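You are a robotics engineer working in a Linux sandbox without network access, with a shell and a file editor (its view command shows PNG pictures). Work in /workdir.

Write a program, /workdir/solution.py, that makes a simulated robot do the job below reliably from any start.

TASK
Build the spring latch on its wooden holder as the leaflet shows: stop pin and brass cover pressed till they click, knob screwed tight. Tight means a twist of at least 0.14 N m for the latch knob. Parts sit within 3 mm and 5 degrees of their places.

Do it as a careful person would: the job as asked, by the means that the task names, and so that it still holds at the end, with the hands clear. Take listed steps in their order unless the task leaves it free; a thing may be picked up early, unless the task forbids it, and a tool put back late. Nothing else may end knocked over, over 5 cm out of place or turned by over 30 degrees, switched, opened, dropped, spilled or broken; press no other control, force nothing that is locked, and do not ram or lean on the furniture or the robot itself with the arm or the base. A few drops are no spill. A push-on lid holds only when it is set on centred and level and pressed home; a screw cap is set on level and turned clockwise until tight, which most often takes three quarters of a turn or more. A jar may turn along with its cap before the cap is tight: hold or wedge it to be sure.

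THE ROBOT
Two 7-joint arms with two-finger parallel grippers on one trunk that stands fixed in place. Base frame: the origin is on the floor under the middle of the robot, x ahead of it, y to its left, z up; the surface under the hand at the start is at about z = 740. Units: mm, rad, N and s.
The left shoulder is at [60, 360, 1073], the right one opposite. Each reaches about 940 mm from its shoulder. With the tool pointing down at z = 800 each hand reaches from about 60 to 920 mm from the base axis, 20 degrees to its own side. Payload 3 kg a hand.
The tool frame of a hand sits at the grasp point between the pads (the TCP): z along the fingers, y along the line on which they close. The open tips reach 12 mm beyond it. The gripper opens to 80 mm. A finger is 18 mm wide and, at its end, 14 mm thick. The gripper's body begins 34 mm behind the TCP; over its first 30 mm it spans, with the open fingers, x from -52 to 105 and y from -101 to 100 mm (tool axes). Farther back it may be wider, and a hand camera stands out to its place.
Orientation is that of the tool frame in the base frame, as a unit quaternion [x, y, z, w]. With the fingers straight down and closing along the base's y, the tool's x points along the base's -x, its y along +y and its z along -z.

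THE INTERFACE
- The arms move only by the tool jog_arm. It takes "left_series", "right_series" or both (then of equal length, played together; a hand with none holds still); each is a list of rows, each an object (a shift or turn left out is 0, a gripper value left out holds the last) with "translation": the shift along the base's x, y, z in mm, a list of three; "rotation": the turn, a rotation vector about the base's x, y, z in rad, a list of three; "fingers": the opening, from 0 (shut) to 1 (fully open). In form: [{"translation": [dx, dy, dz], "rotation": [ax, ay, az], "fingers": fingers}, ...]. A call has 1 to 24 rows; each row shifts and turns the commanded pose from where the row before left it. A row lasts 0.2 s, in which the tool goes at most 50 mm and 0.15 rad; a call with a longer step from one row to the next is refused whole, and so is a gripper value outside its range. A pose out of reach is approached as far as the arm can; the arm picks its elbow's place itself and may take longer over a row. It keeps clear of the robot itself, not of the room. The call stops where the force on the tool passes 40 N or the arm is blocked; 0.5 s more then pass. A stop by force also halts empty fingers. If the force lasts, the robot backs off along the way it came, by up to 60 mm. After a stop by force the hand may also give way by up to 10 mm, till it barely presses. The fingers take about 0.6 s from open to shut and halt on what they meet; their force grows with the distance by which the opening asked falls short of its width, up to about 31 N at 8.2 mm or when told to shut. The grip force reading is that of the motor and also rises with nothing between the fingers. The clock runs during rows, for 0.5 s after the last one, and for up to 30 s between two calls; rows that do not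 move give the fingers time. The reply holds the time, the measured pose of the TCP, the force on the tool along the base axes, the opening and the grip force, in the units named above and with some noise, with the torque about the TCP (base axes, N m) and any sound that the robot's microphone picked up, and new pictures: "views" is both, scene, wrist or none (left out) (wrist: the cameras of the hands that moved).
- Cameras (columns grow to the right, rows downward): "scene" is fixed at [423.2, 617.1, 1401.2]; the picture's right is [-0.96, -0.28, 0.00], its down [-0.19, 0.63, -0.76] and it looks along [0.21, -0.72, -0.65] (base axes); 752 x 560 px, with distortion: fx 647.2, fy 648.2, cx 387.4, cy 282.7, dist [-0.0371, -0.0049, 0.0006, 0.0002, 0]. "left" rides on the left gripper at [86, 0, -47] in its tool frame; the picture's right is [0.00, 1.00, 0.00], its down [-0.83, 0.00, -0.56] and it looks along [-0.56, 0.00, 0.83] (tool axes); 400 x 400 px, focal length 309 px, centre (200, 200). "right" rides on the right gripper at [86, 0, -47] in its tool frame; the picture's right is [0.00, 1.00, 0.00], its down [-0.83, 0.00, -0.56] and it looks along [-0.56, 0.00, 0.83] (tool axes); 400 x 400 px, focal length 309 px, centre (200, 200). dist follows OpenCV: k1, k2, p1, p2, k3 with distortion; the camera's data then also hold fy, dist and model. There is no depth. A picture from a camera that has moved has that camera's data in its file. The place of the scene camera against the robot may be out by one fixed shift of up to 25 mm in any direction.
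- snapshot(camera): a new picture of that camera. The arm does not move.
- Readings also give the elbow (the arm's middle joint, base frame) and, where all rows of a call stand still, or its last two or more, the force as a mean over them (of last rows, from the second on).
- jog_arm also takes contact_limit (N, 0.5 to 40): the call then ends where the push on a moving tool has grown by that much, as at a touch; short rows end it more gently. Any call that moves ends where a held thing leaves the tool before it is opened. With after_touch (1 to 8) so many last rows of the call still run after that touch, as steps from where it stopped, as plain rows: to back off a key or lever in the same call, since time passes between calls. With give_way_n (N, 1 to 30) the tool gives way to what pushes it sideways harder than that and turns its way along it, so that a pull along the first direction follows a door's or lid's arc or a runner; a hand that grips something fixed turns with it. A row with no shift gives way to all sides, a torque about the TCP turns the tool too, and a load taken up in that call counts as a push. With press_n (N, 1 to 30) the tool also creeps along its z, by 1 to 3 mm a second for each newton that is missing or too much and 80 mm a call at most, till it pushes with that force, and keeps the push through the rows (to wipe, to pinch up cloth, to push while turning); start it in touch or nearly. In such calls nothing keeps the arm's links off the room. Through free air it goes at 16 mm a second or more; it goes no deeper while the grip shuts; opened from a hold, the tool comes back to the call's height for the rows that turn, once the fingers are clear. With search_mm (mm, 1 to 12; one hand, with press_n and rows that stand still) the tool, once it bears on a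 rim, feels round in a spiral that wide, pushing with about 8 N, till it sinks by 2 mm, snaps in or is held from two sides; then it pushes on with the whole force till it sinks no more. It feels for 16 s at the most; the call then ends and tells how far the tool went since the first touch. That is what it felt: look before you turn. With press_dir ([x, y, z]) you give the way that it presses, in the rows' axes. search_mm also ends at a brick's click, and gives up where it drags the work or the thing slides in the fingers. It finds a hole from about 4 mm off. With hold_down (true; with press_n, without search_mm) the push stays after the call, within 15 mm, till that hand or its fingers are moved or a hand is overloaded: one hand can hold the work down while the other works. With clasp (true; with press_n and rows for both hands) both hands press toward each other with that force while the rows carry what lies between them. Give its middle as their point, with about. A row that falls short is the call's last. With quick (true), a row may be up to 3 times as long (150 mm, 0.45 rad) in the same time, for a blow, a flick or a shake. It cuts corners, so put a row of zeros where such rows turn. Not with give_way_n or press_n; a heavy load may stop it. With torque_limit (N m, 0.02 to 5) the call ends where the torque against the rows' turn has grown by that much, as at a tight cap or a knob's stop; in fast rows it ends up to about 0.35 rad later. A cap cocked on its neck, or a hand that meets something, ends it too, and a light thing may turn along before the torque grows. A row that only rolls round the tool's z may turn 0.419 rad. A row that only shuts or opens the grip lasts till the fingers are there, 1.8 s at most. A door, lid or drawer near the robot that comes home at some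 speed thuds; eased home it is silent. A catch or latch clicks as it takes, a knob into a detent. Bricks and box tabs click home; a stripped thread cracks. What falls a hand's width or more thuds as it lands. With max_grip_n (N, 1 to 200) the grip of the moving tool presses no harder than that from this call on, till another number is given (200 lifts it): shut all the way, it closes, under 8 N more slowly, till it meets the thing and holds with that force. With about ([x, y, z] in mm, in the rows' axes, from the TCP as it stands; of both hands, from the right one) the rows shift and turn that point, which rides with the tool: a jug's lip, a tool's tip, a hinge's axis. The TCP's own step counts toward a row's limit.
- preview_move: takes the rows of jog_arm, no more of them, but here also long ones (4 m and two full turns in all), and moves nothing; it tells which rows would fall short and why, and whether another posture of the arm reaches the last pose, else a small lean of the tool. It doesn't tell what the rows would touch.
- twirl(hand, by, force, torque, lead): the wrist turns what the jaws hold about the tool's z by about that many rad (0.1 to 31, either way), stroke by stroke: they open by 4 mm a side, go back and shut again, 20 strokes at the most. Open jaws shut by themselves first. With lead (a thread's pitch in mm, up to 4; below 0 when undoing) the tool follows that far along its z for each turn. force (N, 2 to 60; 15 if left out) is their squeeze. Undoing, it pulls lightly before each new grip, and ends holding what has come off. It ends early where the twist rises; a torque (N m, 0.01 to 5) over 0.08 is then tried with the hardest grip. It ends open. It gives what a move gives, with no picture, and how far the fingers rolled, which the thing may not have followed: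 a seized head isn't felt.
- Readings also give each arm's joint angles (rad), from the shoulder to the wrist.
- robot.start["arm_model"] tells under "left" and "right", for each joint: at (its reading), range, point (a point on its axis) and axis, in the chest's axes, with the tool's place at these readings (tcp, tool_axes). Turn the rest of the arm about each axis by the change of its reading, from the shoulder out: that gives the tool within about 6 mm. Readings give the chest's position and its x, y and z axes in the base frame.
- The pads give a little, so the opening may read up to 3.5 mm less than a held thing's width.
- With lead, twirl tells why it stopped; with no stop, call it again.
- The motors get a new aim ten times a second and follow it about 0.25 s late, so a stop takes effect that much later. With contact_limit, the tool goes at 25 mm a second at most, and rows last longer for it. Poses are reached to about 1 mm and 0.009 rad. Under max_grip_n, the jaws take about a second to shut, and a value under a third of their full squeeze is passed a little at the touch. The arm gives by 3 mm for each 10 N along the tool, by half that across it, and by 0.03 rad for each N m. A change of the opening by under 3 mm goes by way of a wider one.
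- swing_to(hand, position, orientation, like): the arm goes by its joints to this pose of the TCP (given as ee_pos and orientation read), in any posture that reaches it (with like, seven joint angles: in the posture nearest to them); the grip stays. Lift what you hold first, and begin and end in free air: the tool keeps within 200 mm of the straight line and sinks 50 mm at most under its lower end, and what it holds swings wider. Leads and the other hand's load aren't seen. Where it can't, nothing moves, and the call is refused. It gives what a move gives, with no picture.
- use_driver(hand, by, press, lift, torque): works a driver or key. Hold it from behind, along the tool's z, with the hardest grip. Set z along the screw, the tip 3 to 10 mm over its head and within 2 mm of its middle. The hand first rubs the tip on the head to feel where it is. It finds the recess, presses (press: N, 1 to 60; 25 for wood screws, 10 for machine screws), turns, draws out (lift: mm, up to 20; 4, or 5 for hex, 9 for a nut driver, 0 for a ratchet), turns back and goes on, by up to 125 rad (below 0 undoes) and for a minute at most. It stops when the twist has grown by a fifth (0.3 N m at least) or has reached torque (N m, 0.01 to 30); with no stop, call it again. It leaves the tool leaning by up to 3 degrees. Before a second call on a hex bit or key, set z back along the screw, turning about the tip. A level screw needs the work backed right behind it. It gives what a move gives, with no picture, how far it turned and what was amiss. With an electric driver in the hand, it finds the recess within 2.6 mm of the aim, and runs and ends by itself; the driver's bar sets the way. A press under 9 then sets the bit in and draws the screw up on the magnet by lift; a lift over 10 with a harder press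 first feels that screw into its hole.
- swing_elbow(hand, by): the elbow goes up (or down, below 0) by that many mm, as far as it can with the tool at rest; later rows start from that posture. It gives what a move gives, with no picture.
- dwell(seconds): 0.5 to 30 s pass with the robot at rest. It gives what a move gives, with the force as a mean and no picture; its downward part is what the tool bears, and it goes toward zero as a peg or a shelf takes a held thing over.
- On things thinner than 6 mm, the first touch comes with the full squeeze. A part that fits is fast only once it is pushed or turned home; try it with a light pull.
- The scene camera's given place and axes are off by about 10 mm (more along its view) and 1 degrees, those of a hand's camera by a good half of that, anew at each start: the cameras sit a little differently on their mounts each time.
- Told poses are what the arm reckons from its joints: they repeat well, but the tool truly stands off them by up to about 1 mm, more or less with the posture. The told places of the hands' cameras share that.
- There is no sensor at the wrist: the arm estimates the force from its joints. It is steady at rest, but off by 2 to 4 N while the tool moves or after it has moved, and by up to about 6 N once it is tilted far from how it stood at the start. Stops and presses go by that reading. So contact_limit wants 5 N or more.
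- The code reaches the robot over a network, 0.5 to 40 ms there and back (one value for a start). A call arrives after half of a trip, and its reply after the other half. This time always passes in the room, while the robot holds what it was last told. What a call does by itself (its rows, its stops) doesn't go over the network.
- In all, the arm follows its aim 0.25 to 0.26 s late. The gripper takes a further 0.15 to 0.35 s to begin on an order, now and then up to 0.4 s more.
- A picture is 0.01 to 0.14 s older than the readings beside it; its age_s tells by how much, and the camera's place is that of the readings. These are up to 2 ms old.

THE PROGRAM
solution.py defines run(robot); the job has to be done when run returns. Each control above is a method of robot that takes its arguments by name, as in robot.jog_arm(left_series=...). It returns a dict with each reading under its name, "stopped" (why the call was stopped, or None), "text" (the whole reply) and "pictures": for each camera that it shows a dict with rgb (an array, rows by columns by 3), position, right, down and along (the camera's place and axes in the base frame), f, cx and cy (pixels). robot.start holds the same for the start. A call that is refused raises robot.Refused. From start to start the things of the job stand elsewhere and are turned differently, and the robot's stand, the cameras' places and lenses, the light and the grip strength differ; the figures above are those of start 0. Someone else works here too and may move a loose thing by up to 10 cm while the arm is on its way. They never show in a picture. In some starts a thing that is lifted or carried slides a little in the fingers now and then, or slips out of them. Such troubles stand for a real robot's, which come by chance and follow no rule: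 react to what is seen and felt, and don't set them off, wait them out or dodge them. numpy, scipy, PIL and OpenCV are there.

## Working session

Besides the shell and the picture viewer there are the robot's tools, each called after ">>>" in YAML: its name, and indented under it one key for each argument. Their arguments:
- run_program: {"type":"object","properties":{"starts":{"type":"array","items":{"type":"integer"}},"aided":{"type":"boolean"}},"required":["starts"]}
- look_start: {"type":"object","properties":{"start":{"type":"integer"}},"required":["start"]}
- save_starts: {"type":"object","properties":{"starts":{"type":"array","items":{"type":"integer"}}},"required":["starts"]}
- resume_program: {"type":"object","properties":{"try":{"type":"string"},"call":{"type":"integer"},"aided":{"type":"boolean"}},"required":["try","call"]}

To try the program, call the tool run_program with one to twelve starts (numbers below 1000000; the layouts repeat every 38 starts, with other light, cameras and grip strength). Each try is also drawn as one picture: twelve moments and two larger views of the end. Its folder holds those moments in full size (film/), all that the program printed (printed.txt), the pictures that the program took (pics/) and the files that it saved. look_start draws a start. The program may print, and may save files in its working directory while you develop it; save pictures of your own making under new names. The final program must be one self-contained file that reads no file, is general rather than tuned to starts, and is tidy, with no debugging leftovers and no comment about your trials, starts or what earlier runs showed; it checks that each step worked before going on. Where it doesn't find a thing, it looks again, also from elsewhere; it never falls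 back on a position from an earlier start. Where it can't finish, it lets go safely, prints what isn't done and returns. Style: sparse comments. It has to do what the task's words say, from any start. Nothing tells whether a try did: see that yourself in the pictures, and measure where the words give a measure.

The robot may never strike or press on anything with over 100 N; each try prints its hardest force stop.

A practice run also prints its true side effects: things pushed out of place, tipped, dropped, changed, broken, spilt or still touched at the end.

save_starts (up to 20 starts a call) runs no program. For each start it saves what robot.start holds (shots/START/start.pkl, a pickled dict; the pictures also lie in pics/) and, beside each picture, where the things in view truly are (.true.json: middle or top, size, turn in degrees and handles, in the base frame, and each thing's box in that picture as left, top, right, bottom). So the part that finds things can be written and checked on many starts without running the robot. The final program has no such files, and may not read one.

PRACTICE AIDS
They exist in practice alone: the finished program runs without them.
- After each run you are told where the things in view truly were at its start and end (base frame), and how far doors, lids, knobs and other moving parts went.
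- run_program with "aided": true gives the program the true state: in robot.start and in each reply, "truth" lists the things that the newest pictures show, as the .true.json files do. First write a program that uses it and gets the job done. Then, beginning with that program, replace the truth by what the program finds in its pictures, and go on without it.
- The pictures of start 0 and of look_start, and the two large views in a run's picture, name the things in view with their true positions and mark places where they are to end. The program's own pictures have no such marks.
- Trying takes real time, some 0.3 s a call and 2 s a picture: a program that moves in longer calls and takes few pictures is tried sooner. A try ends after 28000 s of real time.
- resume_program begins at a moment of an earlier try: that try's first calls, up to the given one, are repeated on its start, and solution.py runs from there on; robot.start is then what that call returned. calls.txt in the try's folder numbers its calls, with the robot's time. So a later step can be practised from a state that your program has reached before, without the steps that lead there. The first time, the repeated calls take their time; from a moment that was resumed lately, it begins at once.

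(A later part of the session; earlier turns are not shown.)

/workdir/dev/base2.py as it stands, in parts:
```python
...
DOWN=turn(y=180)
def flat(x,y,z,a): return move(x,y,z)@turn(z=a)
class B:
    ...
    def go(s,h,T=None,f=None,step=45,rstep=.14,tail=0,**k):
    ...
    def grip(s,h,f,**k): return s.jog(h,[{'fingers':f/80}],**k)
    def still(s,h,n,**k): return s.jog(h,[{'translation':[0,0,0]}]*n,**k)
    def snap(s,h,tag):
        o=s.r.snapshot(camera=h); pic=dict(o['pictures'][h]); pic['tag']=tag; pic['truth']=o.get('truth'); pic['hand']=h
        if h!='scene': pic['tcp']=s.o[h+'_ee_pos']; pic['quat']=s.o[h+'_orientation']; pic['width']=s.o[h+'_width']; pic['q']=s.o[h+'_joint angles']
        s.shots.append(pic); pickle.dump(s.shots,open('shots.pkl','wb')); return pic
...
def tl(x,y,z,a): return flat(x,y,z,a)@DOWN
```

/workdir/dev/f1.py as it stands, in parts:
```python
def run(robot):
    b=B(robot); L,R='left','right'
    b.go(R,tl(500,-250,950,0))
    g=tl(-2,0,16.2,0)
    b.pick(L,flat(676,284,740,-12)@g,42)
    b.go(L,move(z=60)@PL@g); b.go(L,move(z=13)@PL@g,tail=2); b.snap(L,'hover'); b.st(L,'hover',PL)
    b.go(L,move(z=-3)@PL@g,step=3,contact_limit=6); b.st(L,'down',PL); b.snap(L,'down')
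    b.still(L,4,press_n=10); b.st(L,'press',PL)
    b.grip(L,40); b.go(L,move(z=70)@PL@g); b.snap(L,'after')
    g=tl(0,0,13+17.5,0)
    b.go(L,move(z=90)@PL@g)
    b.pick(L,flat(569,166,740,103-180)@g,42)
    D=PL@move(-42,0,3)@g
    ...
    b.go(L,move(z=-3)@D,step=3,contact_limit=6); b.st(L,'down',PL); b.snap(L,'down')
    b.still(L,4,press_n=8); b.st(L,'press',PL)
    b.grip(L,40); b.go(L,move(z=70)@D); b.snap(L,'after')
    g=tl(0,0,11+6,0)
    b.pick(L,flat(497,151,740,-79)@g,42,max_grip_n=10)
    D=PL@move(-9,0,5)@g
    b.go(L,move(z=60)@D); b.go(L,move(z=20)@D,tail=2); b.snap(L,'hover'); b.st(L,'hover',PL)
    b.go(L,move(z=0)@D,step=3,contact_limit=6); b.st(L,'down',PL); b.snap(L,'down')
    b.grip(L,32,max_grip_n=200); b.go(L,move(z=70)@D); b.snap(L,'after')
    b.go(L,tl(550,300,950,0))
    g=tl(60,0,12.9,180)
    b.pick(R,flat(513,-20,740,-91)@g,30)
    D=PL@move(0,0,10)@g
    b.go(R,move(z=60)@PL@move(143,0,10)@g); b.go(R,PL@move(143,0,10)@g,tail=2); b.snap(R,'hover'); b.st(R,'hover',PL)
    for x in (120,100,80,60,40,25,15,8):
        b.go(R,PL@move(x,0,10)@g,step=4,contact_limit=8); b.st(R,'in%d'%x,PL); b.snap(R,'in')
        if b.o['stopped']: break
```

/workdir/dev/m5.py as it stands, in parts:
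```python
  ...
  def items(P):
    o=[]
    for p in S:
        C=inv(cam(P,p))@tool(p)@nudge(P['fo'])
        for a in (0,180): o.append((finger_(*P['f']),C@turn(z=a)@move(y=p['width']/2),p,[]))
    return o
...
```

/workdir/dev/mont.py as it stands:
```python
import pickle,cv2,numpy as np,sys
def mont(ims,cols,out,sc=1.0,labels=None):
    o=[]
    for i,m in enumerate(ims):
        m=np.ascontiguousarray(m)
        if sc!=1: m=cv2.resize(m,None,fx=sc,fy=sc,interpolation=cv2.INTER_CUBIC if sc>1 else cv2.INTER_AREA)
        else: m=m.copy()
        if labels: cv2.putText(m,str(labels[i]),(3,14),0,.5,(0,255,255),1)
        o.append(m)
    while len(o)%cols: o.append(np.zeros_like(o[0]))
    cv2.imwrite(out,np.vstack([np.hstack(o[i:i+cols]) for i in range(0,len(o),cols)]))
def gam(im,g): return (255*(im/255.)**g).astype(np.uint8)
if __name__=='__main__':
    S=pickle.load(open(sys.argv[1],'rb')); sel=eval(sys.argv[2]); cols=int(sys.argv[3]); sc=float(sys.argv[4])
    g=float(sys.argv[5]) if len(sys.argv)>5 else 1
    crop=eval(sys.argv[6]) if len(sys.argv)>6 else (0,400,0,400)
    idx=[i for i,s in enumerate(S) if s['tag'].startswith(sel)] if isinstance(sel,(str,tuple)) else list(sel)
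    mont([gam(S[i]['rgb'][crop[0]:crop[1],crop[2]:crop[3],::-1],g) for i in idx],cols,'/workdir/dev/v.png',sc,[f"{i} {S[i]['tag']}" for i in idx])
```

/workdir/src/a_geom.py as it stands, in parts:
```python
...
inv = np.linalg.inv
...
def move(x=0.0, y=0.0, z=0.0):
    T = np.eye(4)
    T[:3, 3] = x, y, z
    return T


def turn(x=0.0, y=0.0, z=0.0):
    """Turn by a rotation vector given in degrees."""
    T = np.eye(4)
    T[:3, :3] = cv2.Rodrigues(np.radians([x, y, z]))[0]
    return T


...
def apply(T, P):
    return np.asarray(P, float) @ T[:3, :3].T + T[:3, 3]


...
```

>>> run_program:
  starts: [54,92]
  aided: true

```text
start 54: the program ran to its end; ended at 143 s after 133 calls; force stops 0; side effects: none; picture: runs/015_start54/film.png
truly, at the start (base frame, mm): latch plate middle [676.0, 284.0, 749.0], turned -12.0 degrees; nylon guide middle [569.0, 166.0, 753.0], turned 103.0 degrees; nylon guide middle [577.0, -60.0, 753.0], turned -30.0 degrees; coil spring middle [497.0, 151.0, 751.0], turned -79.0 degrees; latch bar middle [513.0, -20.0, 746.0], turned -91.0 degrees; brass cover middle [653.0, -82.0, 754.0], turned 104.0 degrees; latch knob middle [636.0, 174.0, 760.0], turned -90.0 degrees; stop pin middle [657.0, 105.0, 750.0], turned -173.0 degrees; nylon wheel middle [548.0, 400.0, 749.0], turned -90.0 degrees; rubber buffer middle [640.0, 399.0, 769.0], turned -90.0 degrees; rubber buffer middle [640.0, 451.0, 769.0], turned -90.0 degrees; knob board middle [570.0, -165.0, 749.0], turned -90.0 degrees; axle washer middle [690.0, 399.0, 770.0], turned -90.0 degrees; nylon wheel middle [540.0, 495.0, 749.0], turned -90.0 degrees; axle washer middle [690.0, 451.0, 770.0], turned -90.0 degrees; brass bush middle [740.0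, 399.0, 773.0], turned -90.0 degrees
truly, at the end (base frame, mm): latch plate middle [677.0, 284.0, 749.0], turned -12.0 degrees; nylon guide middle [569.0, 166.0, 753.0], turned 103.0 degrees; nylon guide middle [577.0, -60.0, 753.0], turned -30.0 degrees; coil spring middle [497.0, 151.0, 751.0], turned -79.0 degrees; latch bar middle [513.0, -20.0, 746.0], turned -91.0 degrees; brass cover middle [653.0, -82.0, 754.0], turned 104.0 degrees; latch knob middle [636.0, 174.0, 760.0], turned -90.0 degrees; stop pin middle [657.0, 105.0, 750.0], turned -173.0 degrees; axle washer middle [690.0, 399.0, 770.0], turned -90.0 degrees; rubber buffer middle [640.0, 399.0, 769.0], turned -90.0 degrees; brass bush middle [740.0, 399.0, 773.0], turned -90.0 degrees; axle board middle [715.0, 425.0, 756.0], turned -90.0 degrees; axle bolt middle [790.0, 399.0, 765.0], turned -70.0 degrees; axle washer middle [690.0, 451.0, 770.0], turned -90.0 degrees; rubber buffer middle [640.0, 451.0, 769.0], turned -90.0 degrees; nylon wheel middle [548.0, 400.0, 749.0], turned -90.0 degrees
16.0 0 max (30.3, 28.3) 28.3 (829.0, 0)
16.0 1 max (30.5, 28.3) 28.3 (830.0, 0)
16.8 0 max (29.8, 28.3) 28.3 (829.0, 0)
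16.8 1 max (29.5, 28.3) 28.3 (829.0, 0)
16.0 0 stage (29.4, 28.3) 28.3 (829.0, 0)
16.0 1 stage (30.1, 28.3) 28.3 (830.0, 0)
16.8 0 stage (29.5, 28.3) 28.3 (830.0, 0)
16.8 1 stage (29.5, 28.3) 28.3 (829.0, 0)
16.0 0 fast (29.9, 28.3) 28.3 (830.0, 0)
16.0 1 fast (29.9, 28.3) 28.3 (829.0, 0)
16.8 0 fast (30.0, 28.3) 28.3 (830.0, 0)
16.8 1 fast (30.3, 28.3) 28.3 (829.0, 0)

start 92: the program ran to its end; ended at 148 s after 134 calls; force stops 1, the hardest at 40 N; side effects: none; picture: runs/015_start92/film.png
truly, at the start (base frame, mm): latch plate middle [676.0, 284.0, 749.0], turned -12.0 degrees; nylon guide middle [569.0, 166.0, 753.0], turned 103.0 degrees; nylon guide middle [577.0, -60.0, 753.0], turned -30.0 degrees; coil spring middle [497.0, 151.0, 751.0], turned -79.0 degrees; latch bar middle [513.0, -20.0, 746.0], turned -91.0 degrees; brass cover middle [653.0, -82.0, 754.0], turned 104.0 degrees; latch knob middle [636.0, 174.0, 760.0], turned -90.0 degrees; stop pin middle [657.0, 105.0, 750.0], turned -173.0 degrees; rubber buffer middle [640.0, 399.0, 769.0], turned -90.0 degrees; axle washer middle [690.0, 399.0, 770.0], turned -90.0 degrees; nylon wheel middle [548.0, 400.0, 749.0], turned -90.0 degrees; rubber buffer middle [640.0, 451.0, 769.0], turned -90.0 degrees; axle washer middle [690.0, 451.0, 770.0], turned -90.0 degrees; brass bush middle [740.0, 399.0, 773.0], turned -90.0 degrees; knob board middle [570.0, -165.0, 749.0], turned -90.0 degrees; brass bush middle [740.0, 451.0, 773.0], turned -90.0 degrees
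truly, at the end (base frame, mm): latch plate middle [677.0, 284.0, 749.0], turned -12.0 degrees; nylon guide middle [569.0, 166.0, 753.0], turned 103.0 degrees; nylon guide middle [577.0, -60.0, 753.0], turned -30.0 degrees; coil spring middle [497.0, 151.0, 751.0], turned -79.0 degrees; latch bar middle [513.0, -20.0, 746.0], turned -91.0 degrees; brass cover middle [653.0, -82.0, 754.0], turned 104.0 degrees; latch knob middle [636.0, 174.0, 760.0], turned -90.0 degrees; stop pin middle [657.0, 105.0, 750.0], turned -173.0 degrees; axle washer middle [690.0, 399.0, 770.0], turned -90.0 degrees; rubber buffer middle [640.0, 399.0, 769.0], turned -90.0 degrees; brass bush middle [740.0, 399.0, 773.0], turned -90.0 degrees; axle board middle [715.0, 425.0, 756.0], turned -90.0 degrees; axle bolt middle [790.0, 399.0, 765.0], turned -70.0 degrees; axle washer middle [690.0, 451.0, 770.0], turned -90.0 degrees; rubber buffer middle [640.0, 451.0, 769.0], turned -90.0 degrees; nylon wheel middle [548.0, 400.0, 749.0], turned -90.0 degrees
16.0 0 max (26.1, 28.2) 28.2 (829.0, 0)
16.0 1 max (26.2, 28.2) 28.2 (829.0, 0)
16.8 0 max (25.6, 28.2) 28.2 (829.0, 0)
16.8 1 max (26.1, 28.2) 28.2 (829.0, 0)
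   STOP stopped in row 4 (left hand): the held thing left the tool; the commanded p
   STOP stopped in row 6 (left hand): the force on the tool passed its limit at 40 
16.0 0 stage (25.9, 28.2) 28.2 (829.0, 0)
16.0 1 stage (26.5, 28.2) 28.2 (829.0, 0)
16.8 0 stage (25.7, 28.2) 28.2 (829.0, 0)
   STOP stopped in row 8 (left hand): the held thing left the tool; the commanded p
16.8 1 stage (25.8, 28.2) 28.2 (830.0, 0)
16.0 0 fast (25.9, 28.2) 28.2 (829.0, 0)
16.0 1 fast (25.9, 28.2) 28.2 (829.0, 0)
16.8 0 fast (25.5, 28.2) 28.2 (830.0, 0)
16.8 1 fast (25.8, 28.2) 28.2 (829.0, 0)
```

```bash
cd /workdir; cat > dev/f3.py <<'EOF'
def run(robot):
    b=B(robot); L,R='left','right'
    b.go(R,tl(500,-350,950,0))
    def where(n):
        t=[t for t in b.snap(L,'s')['truth'] if n in t['name']]; b.shots=[]
        return t[0] if t else None
    for n,P,g,w in (('cover',flat(653,-82,740,104),tl(0,0,20,180),52),('knob',flat(636,174,740,-90),tl(0,0,29,90),40)):
      out=[]
      for i in range(9):
        G=P@g
        b.go(L,move(z=80)@G,f=w); b.go(L,move(z=4)@G,step=20); b.go(L,G,step=2,tail=1)
        b.grip(L,0,max_grip_n=40)
        T=b.T(L)
        b.go(L,move(z=80)@T,step=20,tail=1); b.go(L,move(-60,0,80)@T); b.go(L,move(z=80)@T,tail=1)
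        t=where(n)
        out.append((b.o['left_width'],t and (np.round(apply(inv(b.T(L)),t['centre'])).tolist(),t['tilt'])))
        if b.o['left_width']>5:
            b.go(L,move(z=15)@T,step=15);b.go(L,T,step=3,contact_limit=6)
        b.grip(L,w); b.go(L,move(z=60)@T)
        t=where(n)
        if not t or t['tilt']: break
        P=flat(t['centre'][0]-.5,t['centre'][1]-.5,740,t['yaw'] if n=='cover' else -90)
      print(n,out)
EOF
cat src/a_geom.py dev/base2.py dev/f3.py > solution.py
```

```text
(no output)
```

>>> run_program:
  starts: [16,92]
  aided: true

```text
start 16: the program ran to its end; ended at 178 s after 168 calls; force stops 0; side effects: none; picture: runs/016_start16/film.png
truly, at the start (base frame, mm): latch plate middle [676.0, 284.0, 749.0], turned -12.0 degrees; nylon guide middle [569.0, 166.0, 753.0], turned 103.0 degrees; nylon guide middle [577.0, -60.0, 753.0], turned -30.0 degrees; coil spring middle [497.0, 151.0, 751.0], turned -79.0 degrees; latch bar middle [513.0, -20.0, 746.0], turned -91.0 degrees; brass cover middle [653.0, -82.0, 754.0], turned 104.0 degrees; latch knob middle [636.0, 174.0, 760.0], turned -90.0 degrees; stop pin middle [657.0, 105.0, 750.0], turned -173.0 degrees; nylon wheel middle [548.0, 400.0, 749.0], turned -90.0 degrees; rubber buffer middle [640.0, 399.0, 769.0], turned -90.0 degrees; knob board middle [570.0, -165.0, 749.0], turned -90.0 degrees; axle washer middle [690.0, 399.0, 770.0], turned -90.0 degrees; rubber buffer middle [640.0, 451.0, 769.0], turned -90.0 degrees; brass bush middle [740.0, 399.0, 773.0], turned -90.0 degrees; axle washer middle [690.0, 451.0, 770.0], turned -90.0 degrees; axle board middle [715.0, 425.0, 756.0], turned -90.0 degrees
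truly, at the end (base frame, mm): latch plate middle [676.0, 284.0, 749.0], turned -12.0 degrees; nylon guide middle [520.0, 151.0, 753.0], turned 159.0 degrees; nylon guide middle [577.0, -60.0, 753.0], turned -30.0 degrees; coil spring middle [497.0, 151.0, 751.0], turned -80.0 degrees; latch bar middle [513.0, -20.0, 746.0], turned -91.0 degrees; brass cover middle [653.0, -82.0, 754.0], turned 104.0 degrees; latch knob middle [660.0, 200.0, 751.0], turned -138.0 degrees; stop pin middle [657.0, 105.0, 750.0], turned -173.0 degrees; brass bush middle [740.0, 399.0, 773.0], turned -90.0 degrees; nylon wheel middle [548.0, 400.0, 749.0], turned -90.0 degrees; axle board middle [715.0, 425.0, 756.0], turned -90.0 degrees; axle bolt middle [790.0, 399.0, 765.0], turned -70.0 degrees; knob board middle [570.0, -165.0, 749.0], turned -90.0 degrees; leaflet middle [912.0, 85.0, 873.0], turned -80.0 degrees; brass bush middle [740.0, 451.0, 773.0], turned -90.0 degrees; axle bolt middle [790.0, 451.0, 765.0], turned -90.0 degrees
cover [(37.5, ([-0.0, 0.0, 5.0], 0)), (37.5, ([1.0, 1.0, 5.0], 0)), (37.5, ([0.0, 0.0, 6.0], 0)), (37.5, ([1.0, 0.0, 5.0], 0)), (37.5, ([-0.0, 0.0, 5.0], 0)), (37.5, ([0.0, 0.0, 7.0], 0)), (37.5, ([0.0, 1.0, 5.0], 0)), (37.5, ([0.0, 1.0, 6.0], 0)), (37.5, ([-1.0, 0.0, 5.0], 0))]
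   STOP stopped in row 3 (left hand): the held thing left the tool; the commanded p
knob [(27.6, ([0.0, 0.0, 8.0], 0)), (27.6, ([-2.0, 0.0, 9.0], 0)), (27.6, ([-0.0, 0.0, 9.0], 2)), (0.0, ([-63.0, 24.0, 97.0], 66))]

start 92: the program ran to its end; ended at 236 s after 220 calls; force stops 0; side effects: none; picture: runs/016_start92/film.png
truly, at the start (base frame, mm): latch plate middle [676.0, 284.0, 749.0], turned -12.0 degrees; nylon guide middle [569.0, 166.0, 753.0], turned 103.0 degrees; nylon guide middle [577.0, -60.0, 753.0], turned -30.0 degrees; coil spring middle [497.0, 151.0, 751.0], turned -79.0 degrees; latch bar middle [513.0, -20.0, 746.0], turned -91.0 degrees; brass cover middle [653.0, -82.0, 754.0], turned 104.0 degrees; latch knob middle [636.0, 174.0, 760.0], turned -90.0 degrees; stop pin middle [657.0, 105.0, 750.0], turned -173.0 degrees; rubber buffer middle [640.0, 399.0, 769.0], turned -90.0 degrees; axle washer middle [690.0, 399.0, 770.0], turned -90.0 degrees; nylon wheel middle [548.0, 400.0, 749.0], turned -90.0 degrees; rubber buffer middle [640.0, 451.0, 769.0], turned -90.0 degrees; axle washer middle [690.0, 451.0, 770.0], turned -90.0 degrees; brass bush middle [740.0, 399.0, 773.0], turned -90.0 degrees; knob board middle [570.0, -165.0, 749.0], turned -90.0 degrees; brass bush middle [740.0, 451.0, 773.0], turned -90.0 degrees
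truly, at the end (base frame, mm): latch plate middle [676.0, 284.0, 749.0], turned -12.0 degrees; nylon guide middle [569.0, 166.0, 753.0], turned 103.0 degrees; nylon guide middle [577.0, -60.0, 753.0], turned -30.0 degrees; coil spring middle [497.0, 151.0, 751.0], turned -79.0 degrees; latch bar middle [513.0, -20.0, 746.0], turned -91.0 degrees; brass cover middle [646.0, -82.0, 754.0], turned 104.0 degrees; latch knob middle [754.0, 182.0, 751.0], turned -94.0 degrees; stop pin middle [657.0, 105.0, 750.0], turned -173.0 degrees; rubber buffer middle [640.0, 399.0, 769.0], turned -90.0 degrees; axle washer middle [690.0, 399.0, 770.0], turned -90.0 degrees; brass bush middle [740.0, 399.0, 773.0], turned -90.0 degrees; nylon wheel middle [548.0, 400.0, 749.0], turned -90.0 degrees; axle board middle [715.0, 425.0, 756.0], turned -90.0 degrees; axle bolt middle [790.0, 399.0, 765.0], turned -70.0 degrees; knob board middle [570.0, -165.0, 749.0], turned -90.0 degrees; rubber buffer middle [640.0, 451.0, 769.0], turned -90.0 degrees
cover [(37.4, ([0.0, 0.0, 6.0], 0)), (37.4, ([0.0, -0.0, 6.0], 0)), (37.4, ([-0.0, -0.0, 6.0], 0)), (37.4, ([1.0, -0.0, 6.0], 0)), (37.4, ([-0.0, -0.0, 6.0], 0)), (37.4, ([0.0, -1.0, 5.0], 0)), (37.4, ([1.0, -0.0, 6.0], 0)), (37.4, ([-0.0, -1.0, 5.0], 0)), (37.4, ([-0.0, -0.0, 5.0], 0))]
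   STOP stopped in row 5 (left hand): the force on the tool changed by as much as w
knob [(27.5, ([-0.0, -0.0, 10.0], 0)), (27.5, ([-1.0, 0.0, 8.0], 0)), (27.5, ([-2.0, 0.0, 9.0], 0)), (27.5, ([-0.0, -0.0, 9.0], 0)), (27.5, ([-1.0, -0.0, 10.0], 0)), (27.5, ([-1.0, -0.0, 9.0], 0)), (27.5, ([-1.0, -0.0, 8.0], 0)), (0.0, ([-109.0, 7.0, 93.0], 95))]
```

```bash
cd /workdir; sed -i "s/g=tl(-2,0,16.2,0)/g=tl(-2,0,15.8,0)/; s/b.pick(L,flat(676,284,740,-12)@g,42)/b.pick(L,flat(676,284,740,-12)@g,42,max_grip_n=60)/; s/max_grip_n=200/max_grip_n=60/" dev/f1.py; cat src/a_geom.py dev/base2.py dev/f1.py > solution.py
```

```text
(no output)
```

>>> run_program:
  starts: [54]
  aided: true

```text
start 54: the program ran to its end; ended at 94 s after 93 calls; force stops 0; side effects: sb bar is still touched; picture: runs/017_start54/film.png
truly, at the start (base frame, mm): latch plate middle [676.0, 284.0, 749.0], turned -12.0 degrees; nylon guide middle [569.0, 166.0, 753.0], turned 103.0 degrees; nylon guide middle [577.0, -60.0, 753.0], turned -30.0 degrees; coil spring middle [497.0, 151.0, 751.0], turned -79.0 degrees; latch bar middle [513.0, -20.0, 746.0], turned -91.0 degrees; brass cover middle [653.0, -82.0, 754.0], turned 104.0 degrees; latch knob middle [636.0, 174.0, 760.0], turned -90.0 degrees; stop pin middle [657.0, 105.0, 750.0], turned -173.0 degrees; nylon wheel middle [548.0, 400.0, 749.0], turned -90.0 degrees; rubber buffer middle [640.0, 399.0, 769.0], turned -90.0 degrees; rubber buffer middle [640.0, 451.0, 769.0], turned -90.0 degrees; knob board middle [570.0, -165.0, 749.0], turned -90.0 degrees; axle washer middle [690.0, 399.0, 770.0], turned -90.0 degrees; nylon wheel middle [540.0, 495.0, 749.0], turned -90.0 degrees; axle washer middle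 [690.0, 451.0, 770.0], turned -90.0 degrees; brass bush middle [740.0, 399.0, 773.0], turned -90.0 degrees
truly, at the end (base frame, mm): latch plate middle [705.0, 31.0, 769.0], turned -90.0 degrees; nylon guide middle [704.0, 73.0, 784.0], turned 90.0 degrees; nylon guide middle [705.0, -11.0, 776.0], turned -90.0 degrees; coil spring middle [705.0, 41.0, 776.0], turned -90.0 degrees; latch bar middle [705.0, -13.0, 775.0], turned -90.0 degrees; brass cover middle [653.0, -82.0, 754.0], turned 104.0 degrees; latch knob middle [636.0, 174.0, 760.0], turned -90.0 degrees; stop pin middle [657.0, 105.0, 750.0], turned -173.0 degrees; knob board middle [570.0, -165.0, 749.0], turned -90.0 degrees; leaflet middle [912.0, 85.0, 873.0], turned -80.0 degrees; axle board middle [715.0, 425.0, 756.0], turned -90.0 degrees; brass bush middle [740.0, 451.0, 773.0], turned -90.0 degrees; axle bolt middle [790.0, 399.0, 765.0], turned -70.0 degrees; axle bolt middle [790.0, 451.0, 765.0], turned -90.0 degrees
    0.68  50.9 ] z [-0.16  0.16] yaw -0.0 F [-1.41  2.09 -0.2 ] T [0.0, 0.14, 0.19] w 25.2 30.0 {}
press 33.0 [-41.6    0.28  50.8 ] z [-0.08  0.41] yaw -0.0 F [-0.3  0.2  8.4] T [0.22, 0.13, 0.21] w 25.2 30.1 {}
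grip 41.3 [576.7 -59.7 769.6] z [-0.08  0.14] yaw -30.2 F [ 1.5  0.1 -0.7] T [0.15, 0.07, 0.18] w 25.2 30.1 {}
lift 43.7 [577.5 -59.8 849.8] z [-0.08  0.14] yaw -29.8 F [ 1.2  0.9 -2.3] T [0.11, 0.2, 0.08] w 25.2 29.8 {}
hover 47.0 [42.8  -0.48 54.4 ] z [0.08 0.08] yaw -0.3 F [ 0.99  2.61 -0.2 ] T [0.09, 0.12, 0.14] w 25.2 29.6 {}
   STOP stopped in row 4 (left hand): the force on the tool changed by as much as w
down 48.4 [41.9   0.22 49.7 ] z [0.08 0.08] yaw -0.3 F [-1.01  2.29 -1.9 ] T [-0.02, 0.18, 0.07] w 25.2 30.0 {}
press 49.7 [42.3  -0.58 38.4 ] z [0.08 0.08] yaw -0.3 F [1.29 1.51 0.3 ] T [0.24, 0.12, -0.01] w 25.2 30.2 {}
grip 59.8 [496.4 152.6 756.7] z [-0.18  0.15] yaw -79.0 F [ 2.6  0.2 -0.8] T [0.07, 0.11, 0.07] w 21.6 8.1 {}
lift 62.2 [496.3 151.3 837.2] z [-0.09  0.07] yaw -79.0 F [ 2.   0.  -0.4] T [0.2, 0.21, -0.01] w 21.6 8.2 {}
hover 65.3 [-9.2  -0.15 42.  ] z [-0.    0.16] yaw 0.1 F [ 0.39  2.8  -1.1 ] T [0.12, 0.31, 0.02] w 21.6 8.1 {}
   STOP stopped in row 7 (left hand): the force on the tool changed by as much as w
down 67.6 [-9.6   0.35 25.2 ] z [0.   0.16] yaw -0.3 F [0.29 1.8  0.4 ] T [0.19, 0.21, 0.28] w 21.6 9.0 {}
grip 79.0 [511.8 -80.1 753.4] z [-0.08  0.24] yaw 89.0 F [-0.6 -1.5  1.2] T [0.22, -0.01, 0.03] w 11.8 30.0 {}
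lift 81.5 [511.5 -80.3 832.6] z [0. 0.] yaw 89.0 F [-0.4 -1.3 -3.2] T [0.18, -0.16, -0.14] w 11.8 29.8 {}
hover 84.3 [203.2   -0.14  22.6 ] z [-0.16 -0.  ] yaw 179.9 F [ 0.01 -1.4  -1.6 ] T [-0.13, 0.06, -0.05] w 11.8 29.7 {}
in120 86.1 [180.2   -0.06  23.9 ] z [-0.41  0.08] yaw 179.9 F [ 4.01 -1.78  0.  ] T [0.23, -0.12, 0.0] w 11.8 29.9 {}
in100 87.8 [159.4   -0.47  22.7 ] z [-0.16 -0.  ] yaw 179.9 F [ 1.7  -0.39  0.4 ] T [0.28, 0.04, 0.04] w 11.8 30.1 {}
in80 89.4 [139.5   -0.17  23.2 ] z [0.16 0.  ] yaw -179.5 F [ 2.91 -1.18  0.7 ] T [0.57, -0.13, -0.04] w 11.8 30.1 {}
in60 90.9 [119.9   -0.07  22.8 ] z [0.32 0.32] yaw 179.9 F [ 2.7  -0.49  1.4 ] T [0.4, 0.03, 0.09] w 11.8 30.3 {}
in40 92.5 [101.8    0.23  22.9 ] z [ 0.   -0.16] yaw 179.9 F [ 5.81 -1.27  2.4 ] T [0.38, 0.17, 0.04] w 11.8 30.1 {}
   STOP stopped in row 3 (right hand): the force on the tool changed by as much as 
in25 93.6 [101.9    0.53  22.9 ] z [ 0.24 -0.08] yaw 179.9 F [ 3.31 -2.38  0.7 ] T [0.43, -0.05, -0.09] w 11.8 30.1 {}
```

```bash
cd /workdir; d=$(ls -d runs/*start54 | tail -1); echo $d; head -12 $d/printed.txt | cut -c1-130; python3 dev/mont.py $d/shots.pkl "[2,3,4,7,8,9,12,13,14,17,18,19,21,22,23,24,25,26,28,30]" 5 1 .6
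```

```text
runs/017_start54
grip 7.3 [673.2 283.8 755.4] z [0.14 0.22] yaw -12.2 F [1.2 0.  0.2] T [0.13, -0.19, 0.12] w 28.3 30.0 {}
lift 9.7 [674. 285. 836.] z [0.13 0.1 ] yaw -12.3 F [ 0.4  0.3 -2.8] T [0.04, -0.08, -0.02] w 28.3 30.2 {}
hover 13.7 [-1.4  -0.01 28.2 ] z [-0.24 -0.08] yaw -0.0 F [-1.    0.39 -3.7 ] T [-0.07, -0.01, 0.1] w 28.3 30.4 {}
   STOP stopped in row 4 (left hand): the force on the tool changed by as much as w
down 15.1 [-1.4  -0.01 25.2 ] z [-0.    0.16] yaw -0.1 F [ 1.09  1.91 -3.1 ] T [0.2, 0.12, 0.07] w 28.3 29.9 {}
press 16.4 [-1.7   0.39 24.8 ] z [0.32 0.49] yaw -0.3 F [-0.59 -1.2   8.7 ] T [0.08, -0.03, -0.01] w 28.3 30.3 {}
grip 25.4 [569.2 166.4 770.1] z [-0.34  0.12] yaw -76.7 F [ 2.1  1.  -1.5] T [0.06, 0.27, 0.1] w 25.2 29.8 {}
lift 27.8 [568.7 166.2 850.2] z [ 0.02 -0.16] yaw -77.1 F [ 3.4  0.  -2.6] T [0.19, 0.17, -0.08] w 25.2 30.0 {}
hover 30.4 [-41.8   -0.02  53.7 ] z [-0.16  0.16] yaw -0.0 F [-0.21  1.7  -1.7 ] T [0.06, 0.15, 0.17] w 25.2 30.0 {}
   STOP stopped in row 4 (left hand): the force on the tool changed by as much as w
down 31.7 [-41.9    0.68  50.9 ] z [-0.16  0.16] yaw -0.0 F [-1.41  2.09 -0.2 ] T [0.0, 0.14, 0.19] w 25.2 30.0 {}
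press 33.0 [-41.6    0.28  50.8 ] z [-0.08  0.41] yaw -0.0 F [-0.3  0.2  8.4] T [0.22, 0.13, 0.21] w 25.2 30.1 {}Traceback (most recent call last):
  File "/workdir/dev/mont.py", line 18, in <module>
    mont([gam(S[i]['rgb'][crop[0]:crop[1],crop[2]:crop[3],::-1],g) for i in idx],cols,'/workdir/dev/v.png',sc,[f"{i} {S[i]['tag']}" for i in idx])
              ~^^^
IndexError: list index out of range
```

View /workdir/dev/v.png

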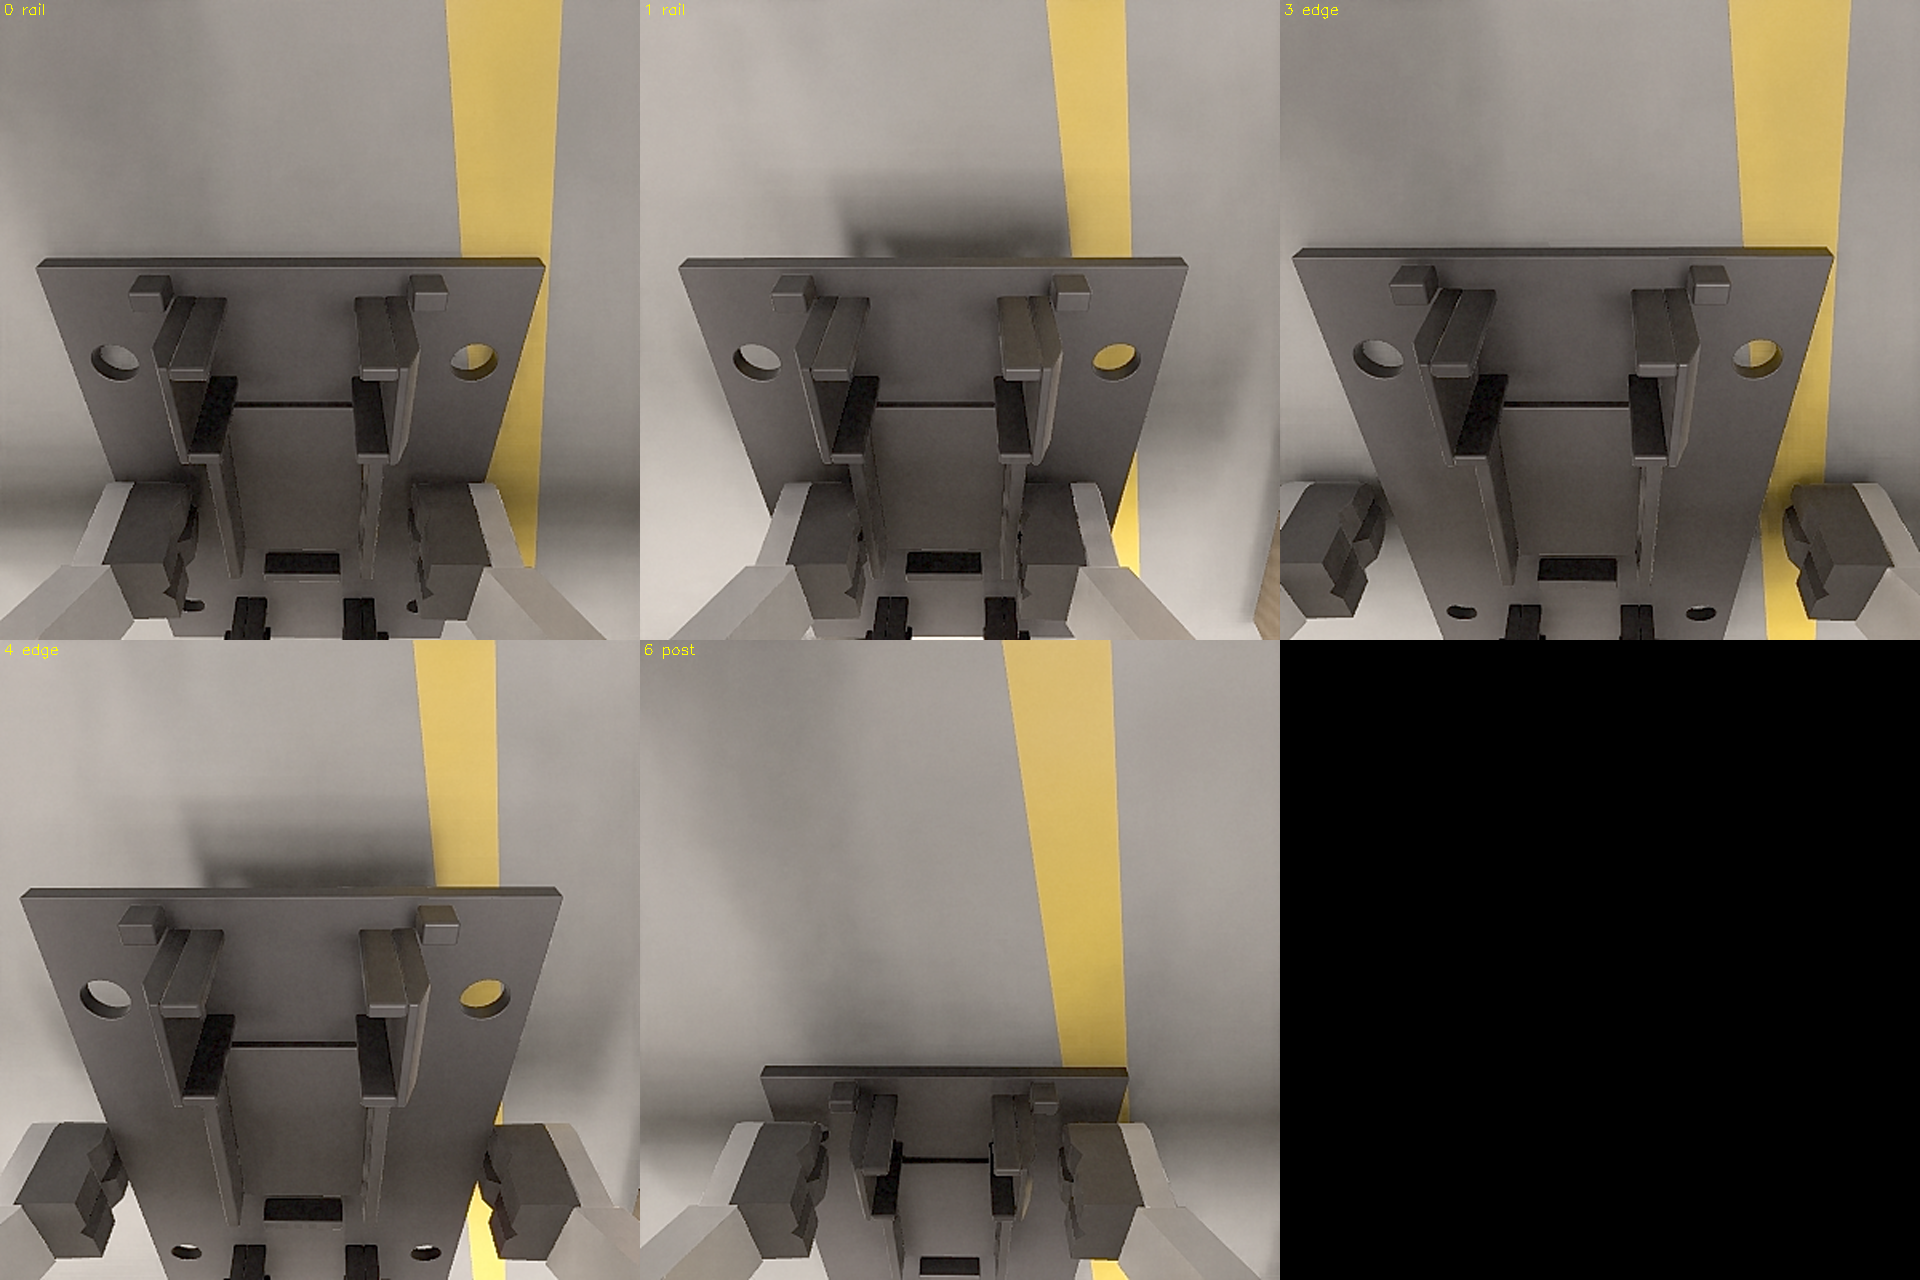

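```bash
cd /workdir; cat > dev/f4.py <<'EOF'
def run(robot):
    b=B(robot); L,R='left','right'
    o=robot.preview_move(left_series=[{'translation':[400,0,-200]},{'translation':[-400,0,0],'rotation':[0,0,2.9]},{'translation':[0,0,50]}]); print({k:v for k,v in o.items() if k!='pictures'})
    o=robot.preview_move(left_series=[{'translation':[10,0,-100]}]); print({k:v for k,v in o.items() if k!='pictures'})
    print(robot.start['arm_model']['left'])
    b.go(R,tl(500,-350,950,0))
    b.go(L,tl(560,140,880,0),f=20)
    def probe(name,yaw,lean,z0):
        T=move(560,140,z0+740)@turn(x=-lean)@turn(z=yaw)@DOWN
        b.go(L,move(z=30)@T); b.go(L,T,step=10,tail=1); 
        b.go(L,move(z=-z0)@T,step=3,contact_limit=6); b.still(L,3,press_n=4)
        Tn=b.T(L); print(name,lean,round(Tn[2,3]-740,1),np.degrees(np.arccos(-Tn[2,2])).round(1),b.o['left_force'],b.o['left_wrist_torque']); b.go(L,move(z=60)@b.T(L))
    b.go(L,tl(560,140,880,-90))
    for a,z in ((0,20),(15,20),(22,25),(30,40),(38,55),(45,68),(55,85)): probe('cam',-90,a,z)
    b.go(L,tl(560,140,880,-90)); b.go(L,tl(560,140,880,0))
    for a,z in ((12,25),(20,30),(30,45),(45,70)): probe('roll',0,a,z)
    b.go(L,tl(560,140,880,0));b.go(L,tl(560,140,880,90))
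    for a,z in ((30,20),(40,22),(48,30),(55,40),(62,50),(70,60)): probe('back',90,a,z)
    b.snap('scene','s')
EOF
cat src/a_geom.py dev/base2.py dev/f4.py > solution.py
```

```text
(no output)
```

>>> run_program:
  starts: [0]
  aided: true

```text
start 0: the program ran to its end; ended at 135 s after 95 calls; force stops 1, the hardest at 40 N; side effects: none; picture: runs/018_start0/film.png
truly, at the start (base frame, mm): latch plate middle [791.0, 122.0, 749.0], turned 50.0 degrees; nylon guide middle [746.0, 233.0, 753.0], turned -151.0 degrees; nylon guide middle [718.0, -124.0, 753.0], turned 13.0 degrees; coil spring middle [835.0, -35.0, 751.0], turned 177.0 degrees; latch bar middle [605.0, -57.0, 746.0], turned 77.0 degrees; brass cover middle [718.0, -231.0, 754.0], turned -152.0 degrees; latch knob middle [518.0, -52.0, 760.0], turned 59.0 degrees; stop pin middle [590.0, 84.0, 750.0], turned -145.0 degrees; knob board middle [570.0, -215.0, 749.0], turned -90.0 degrees; rubber buffer middle [640.0, 349.0, 769.0], turned -90.0 degrees; axle washer middle [690.0, 349.0, 770.0], turned -90.0 degrees; nylon wheel middle [548.0, 350.0, 749.0], turned -90.0 degrees; brass bush middle [740.0, 349.0, 773.0], turned -90.0 degrees; rubber buffer middle [640.0, 401.0, 769.0], turned -90.0 degrees; axle washer middle [690.0, 401.0, 770.0], turned -90.0 degrees; axle bolt middle [790.0, 349.0, 765.0], turned -70.0 degrees
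truly, at the end (base frame, mm): latch plate middle [791.0, 122.0, 749.0], turned 50.0 degrees; nylon guide middle [746.0, 233.0, 753.0], turned -151.0 degrees; nylon guide middle [718.0, -124.0, 753.0], turned 13.0 degrees; coil spring middle [835.0, -35.0, 751.0], turned 177.0 degrees; latch bar middle [605.0, -57.0, 746.0], turned 77.0 degrees; brass cover middle [718.0, -231.0, 754.0], turned -152.0 degrees; latch knob middle [518.0, -52.0, 760.0], turned 59.0 degrees; stop pin middle [590.0, 84.0, 750.0], turned -145.0 degrees; nylon wheel middle [548.0, 350.0, 749.0], turned -90.0 degrees; rubber buffer middle [640.0, 349.0, 769.0], turned -90.0 degrees; knob board middle [570.0, -215.0, 749.0], turned -90.0 degrees; axle washer middle [690.0, 349.0, 770.0], turned -90.0 degrees; rubber buffer middle [640.0, 401.0, 769.0], turned -90.0 degrees; brass bush middle [740.0, 349.0, 773.0], turned -90.0 degrees; axle board middle [715.0, 375.0, 756.0], turned -90.0 degrees; axle washer middle [690.0, 401.0, 770.0], turned -90.0 degrees
 [False, False, False, False, False, False, False], 'tcp': [597.8, 182.5, -3.9], 'tool_axes': [[-1.0, 0.0, 0.0002], [0.0, 1.0, 0.0001], [-0.0002, 0.0001, -1.0]]}
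   STOP stopped in row 5 (left hand): the force on the tool passed its limit at 40 
cam 0 12.3 0.0 [-1.0, 0.3, 6.2] [0.22, 0.07, 0.32]
   STOP stopped in row 4 (left hand): the force on the tool changed by as much as w
cam 15 14.0 15.0 [0.2, -0.5, 3.5] [-0.12, -0.06, 0.12]
   STOP stopped in row 6 (left hand): the force on the tool changed by as much as w
cam 22 14.7 21.8 [-0.4, 2.9, 5.0] [-0.07, 0.09, 0.18]
   STOP stopped in row 11 (left hand): the force on the tool changed by as much as 
cam 30 15.1 30.3 [-0.9, -1.1, 5.5] [-0.07, 0.0, 0.22]
   STOP stopped in row 14 (left hand): the force on the tool changed by as much as 
cam 38 18.8 37.4 [1.4, -1.8, 4.3] [0.45, 0.23, 0.09]
   STOP stopped in row 14 (left hand): the force on the tool changed by as much as 
cam 45 31.7 44.5 [0.0, 0.3, 4.3] [0.36, 0.29, 0.19]
   STOP stopped in row 14 (left hand): the force on the tool changed by as much as 
cam 55 48.8 54.2 [0.8, -0.7, 4.2] [0.47, 0.25, 0.36]
   STOP stopped in row 5 (left hand): the force on the tool changed by as much as w
roll 12 16.9 11.8 [-1.5, 0.0, 5.0] [0.36, 0.1, 0.09]
   STOP stopped in row 5 (left hand): the force on the tool changed by as much as w
roll 20 19.9 20.0 [0.1, -0.2, 3.9] [0.23, 0.27, 0.26]
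   STOP stopped in row 9 (left hand): the force on the tool changed by as much as w
roll 30 22.6 30.0 [0.3, 0.0, 5.8] [0.14, 0.18, 0.22]
   STOP stopped in row 12 (left hand): the force on the tool changed by as much as 
roll 45 40.6 44.4 [0.7, -0.1, 4.5] [0.35, 0.22, 0.3]
   STOP stopped in row 4 (left hand): the force on the tool changed by as much as w
back 30 14.8 29.7 [1.0, 1.0, 4.7] [0.02, 0.12, 0.13]
   STOP stopped in row 5 (left hand): the force on the tool changed by as much as w
back 40 14.9 40.0 [0.6, -0.3, 6.0] [-0.13, 0.06, 0.15]
   STOP stopped in row 8 (left hand): the force on the tool changed by as much as w
back 48 14.8 48.0 [-1.3, 1.7, 6.7] [-0.16, 0.09, 0.21]
   STOP stopped in row 10 (left hand): the force on the tool changed by as much as 
back 55 16.0 54.3 [-1.0, -0.2, 6.5] [0.47, 0.29, 0.23]
   STOP stopped in row 11 (left hand): the force on the tool changed by as much as 
back 62 24.2 61.6 [0.4, -1.3, 5.4] [0.28, 0.25, 0.32]
   STOP stopped in row 11 (left hand): the force on the tool changed by as much as 
back 70 32.2 69.0 [1.0, 0.2, 8.8] [0.57, 0.16, 0.22]
```

```bash
cd /workdir; d=$(ls -d runs/*start0 | tail -1); grep -v STOP $d/printed.txt | cut -c1-1500
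```

```text
{'stopped': None, 'text': 'left hand would fall short: row 1, 2, 3 (row 1: the arm is stretched; short by 173.0 mm and 0.0 rad; another posture of the arm reaches the last pose)', 'left hand would fall short': 'row 1, 2, 3 (row 1: the arm is stretched; short by 173.0 mm and 0.0 rad; another posture of the arm reaches the last pose)', 'truth': [{'name': 'latch plate', 'centre': [791.0, 122.0, 749.0], 'size': [110.0, 70.0, 19.0], 'yaw': 50.0, 'tilt': 0, 'foot_top_z': [740.0, 759.0]}, {'name': 'nylon guide', 'centre': [746.0, 233.0, 753.0], 'size': [12.0, 26.0, 26.0], 'yaw': -151.0, 'tilt': 0, 'foot_top_z': [740.0, 766.0]}, {'name': 'nylon guide', 'centre': [718.0, -124.0, 753.0], 'size': [12.0, 26.0, 26.0], 'yaw': 13.0, 'tilt': 0, 'foot_top_z': [740.0, 766.0]}, {'name': 'coil spring', 'centre': [835.0, -35.0, 751.0], 'size': [46.0, 22.0, 22.0], 'yaw': 177.0, 'tilt': 0, 'foot_top_z': [740.0, 762.0]}, {'name': 'latch bar', 'centre': [605.0, -57.0, 746.0], 'size': [160.0, 12.0, 12.0], 'yaw': 77.0, 'tilt': 0, 'foot_top_z': [740.0, 752.0]}, {'name': 'brass cover', 'centre': [718.0, -231.0, 754.0], 'size': [100.0, 38.0, 28.0], 'yaw': -152.0, 'tilt': 0, 'foot_top_z': [740.0, 768.0]}, {'name': 'latch knob', 'centre': [518.0, -52.0, 760.0], 'size': [28.0, 28.0, 40.0], 'yaw': 59.0, 'tilt': 0, 'foot_top_z': [740.0, 780.0]}, {'name': 'stop pin', 'centre': [590.0, 84.0, 750.0], 'size': [14.0, 14.0, 20.0], 'yaw': -145.0, 'tilt': 0, 'foot_top_z': [740.0, 760.0]}, {'name': 'knob board', 'centr
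{'stopped': None, 'text': 'every row is in reach', 'every row is in reach': '', 'truth': [{'name': 'latch plate', 'centre': [791.0, 122.0, 749.0], 'size': [110.0, 70.0, 19.0], 'yaw': 50.0, 'tilt': 0, 'foot_top_z': [740.0, 759.0]}, {'name': 'nylon guide', 'centre': [746.0, 233.0, 753.0], 'size': [12.0, 26.0, 26.0], 'yaw': -151.0, 'tilt': 0, 'foot_top_z': [740.0, 766.0]}, {'name': 'nylon guide', 'centre': [718.0, -124.0, 753.0], 'size': [12.0, 26.0, 26.0], 'yaw': 13.0, 'tilt': 0, 'foot_top_z': [740.0, 766.0]}, {'name': 'coil spring', 'centre': [835.0, -35.0, 751.0], 'size': [46.0, 22.0, 22.0], 'yaw': 177.0, 'tilt': 0, 'foot_top_z': [740.0, 762.0]}, {'name': 'latch bar', 'centre': [605.0, -57.0, 746.0], 'size': [160.0, 12.0, 12.0], 'yaw': 77.0, 'tilt': 0, 'foot_top_z': [740.0, 752.0]}, {'name': 'brass cover', 'centre': [718.0, -231.0, 754.0], 'size': [100.0, 38.0, 28.0], 'yaw': -152.0, 'tilt': 0, 'foot_top_z': [740.0, 768.0]}, {'name': 'latch knob', 'centre': [518.0, -52.0, 760.0], 'size': [28.0, 28.0, 40.0], 'yaw': 59.0, 'tilt': 0, 'foot_top_z': [740.0, 780.0]}, {'name': 'stop pin', 'centre': [590.0, 84.0, 750.0], 'size': [14.0, 14.0, 20.0], 'yaw': -145.0, 'tilt': 0, 'foot_top_z': [740.0, 760.0]}, {'name': 'knob board', 'centre': [570.0, -215.0, 749.0], 'size': [100.0, 56.0, 18.0], 'yaw': -90.0, 'tilt': 0, 'foot_top_z': [740.0, 758.0]}, {'name': 'rubber buffer', 'centre': [640.0, 349.0, 769.0], 'size': [18.0, 18.0, 19.0], 'yaw': -90.0, 'tilt': 0, 'foot_top_z': [760.0, 779.0]}, 
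{'at': [0.21502, 0.05829, 0.10577, 2.00189, -0.00698, 1.0821, 0.32376], 'range': [[-2.86234, 2.86234], [-1.72788, 1.72788], [-2.86234, 2.86234], [0.10472, 3.03687], [-2.86234, 2.86234], [-0.57596, 3.12414], [-3.64774, 2.07694]], 'point': [[60.0, 360.0, 0.0], [60.0, 360.0, 0.0], [78.0, 356.1, 315.5], [156.2, 330.1, 310.7], [514.4, 210.5, 203.1], [514.4, 210.5, 203.1], [597.8, 182.5, 96.1]], 'axis': [[0.0, 0.0, -1.0], [0.2133, 0.977, 0.0], [-0.0569, 0.0124, -0.9983], [0.3151, 0.9491, -0.0062], [-0.8369, 0.2809, 0.4698], [0.3182, 0.948, 0.0], [0.0002, -0.0001, 1.0]], 'slides': [False, False, False, False, False, False, False], 'tcp': [597.8, 182.5, -3.9], 'tool_axes': [[-1.0, 0.0, 0.0002], [0.0, 1.0, 0.0001], [-0.0002, 0.0001, -1.0]]}
cam 0 12.3 0.0 [-1.0, 0.3, 6.2] [0.22, 0.07, 0.32]
cam 15 14.0 15.0 [0.2, -0.5, 3.5] [-0.12, -0.06, 0.12]
cam 22 14.7 21.8 [-0.4, 2.9, 5.0] [-0.07, 0.09, 0.18]
cam 30 15.1 30.3 [-0.9, -1.1, 5.5] [-0.07, 0.0, 0.22]
cam 38 18.8 37.4 [1.4, -1.8, 4.3] [0.45, 0.23, 0.09]
cam 45 31.7 44.5 [0.0, 0.3, 4.3] [0.36, 0.29, 0.19]
cam 55 48.8 54.2 [0.8, -0.7, 4.2] [0.47, 0.25, 0.36]
roll 12 16.9 11.8 [-1.5, 0.0, 5.0] [0.36, 0.1, 0.09]
roll 20 19.9 20.0 [0.1, -0.2, 3.9] [0.23, 0.27, 0.26]
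roll 30 22.6 30.0 [0.3, 0.0, 5.8] [0.14, 0.18, 0.22]
roll 45 40.6 44.4 [0.7, -0.1, 4.5] [0.35, 0.22, 0.3]
back 30 14.8 29.7 [1.0, 1.0, 4.7] [0.02, 0.12, 0.13]
back 40 14.9 40.0 [0.6, -0.3, 6.0] [-0.13, 0.06, 0.15]
back 48 14.8 48.0 [-1.3, 1.7, 6.7] [-0.16, 0.09, 0.21]
back 55 16.0 54.3 [-1.0, -0.2, 6.5] [0.47, 0.29, 0.23]
back 62 24.2 61.6 [0.4, -1.3, 5.4] [0.28, 0.25, 0.32]
back 70 32.2 69.0 [1.0, 0.2, 8.8] [0.57, 0.16, 0.22]
```

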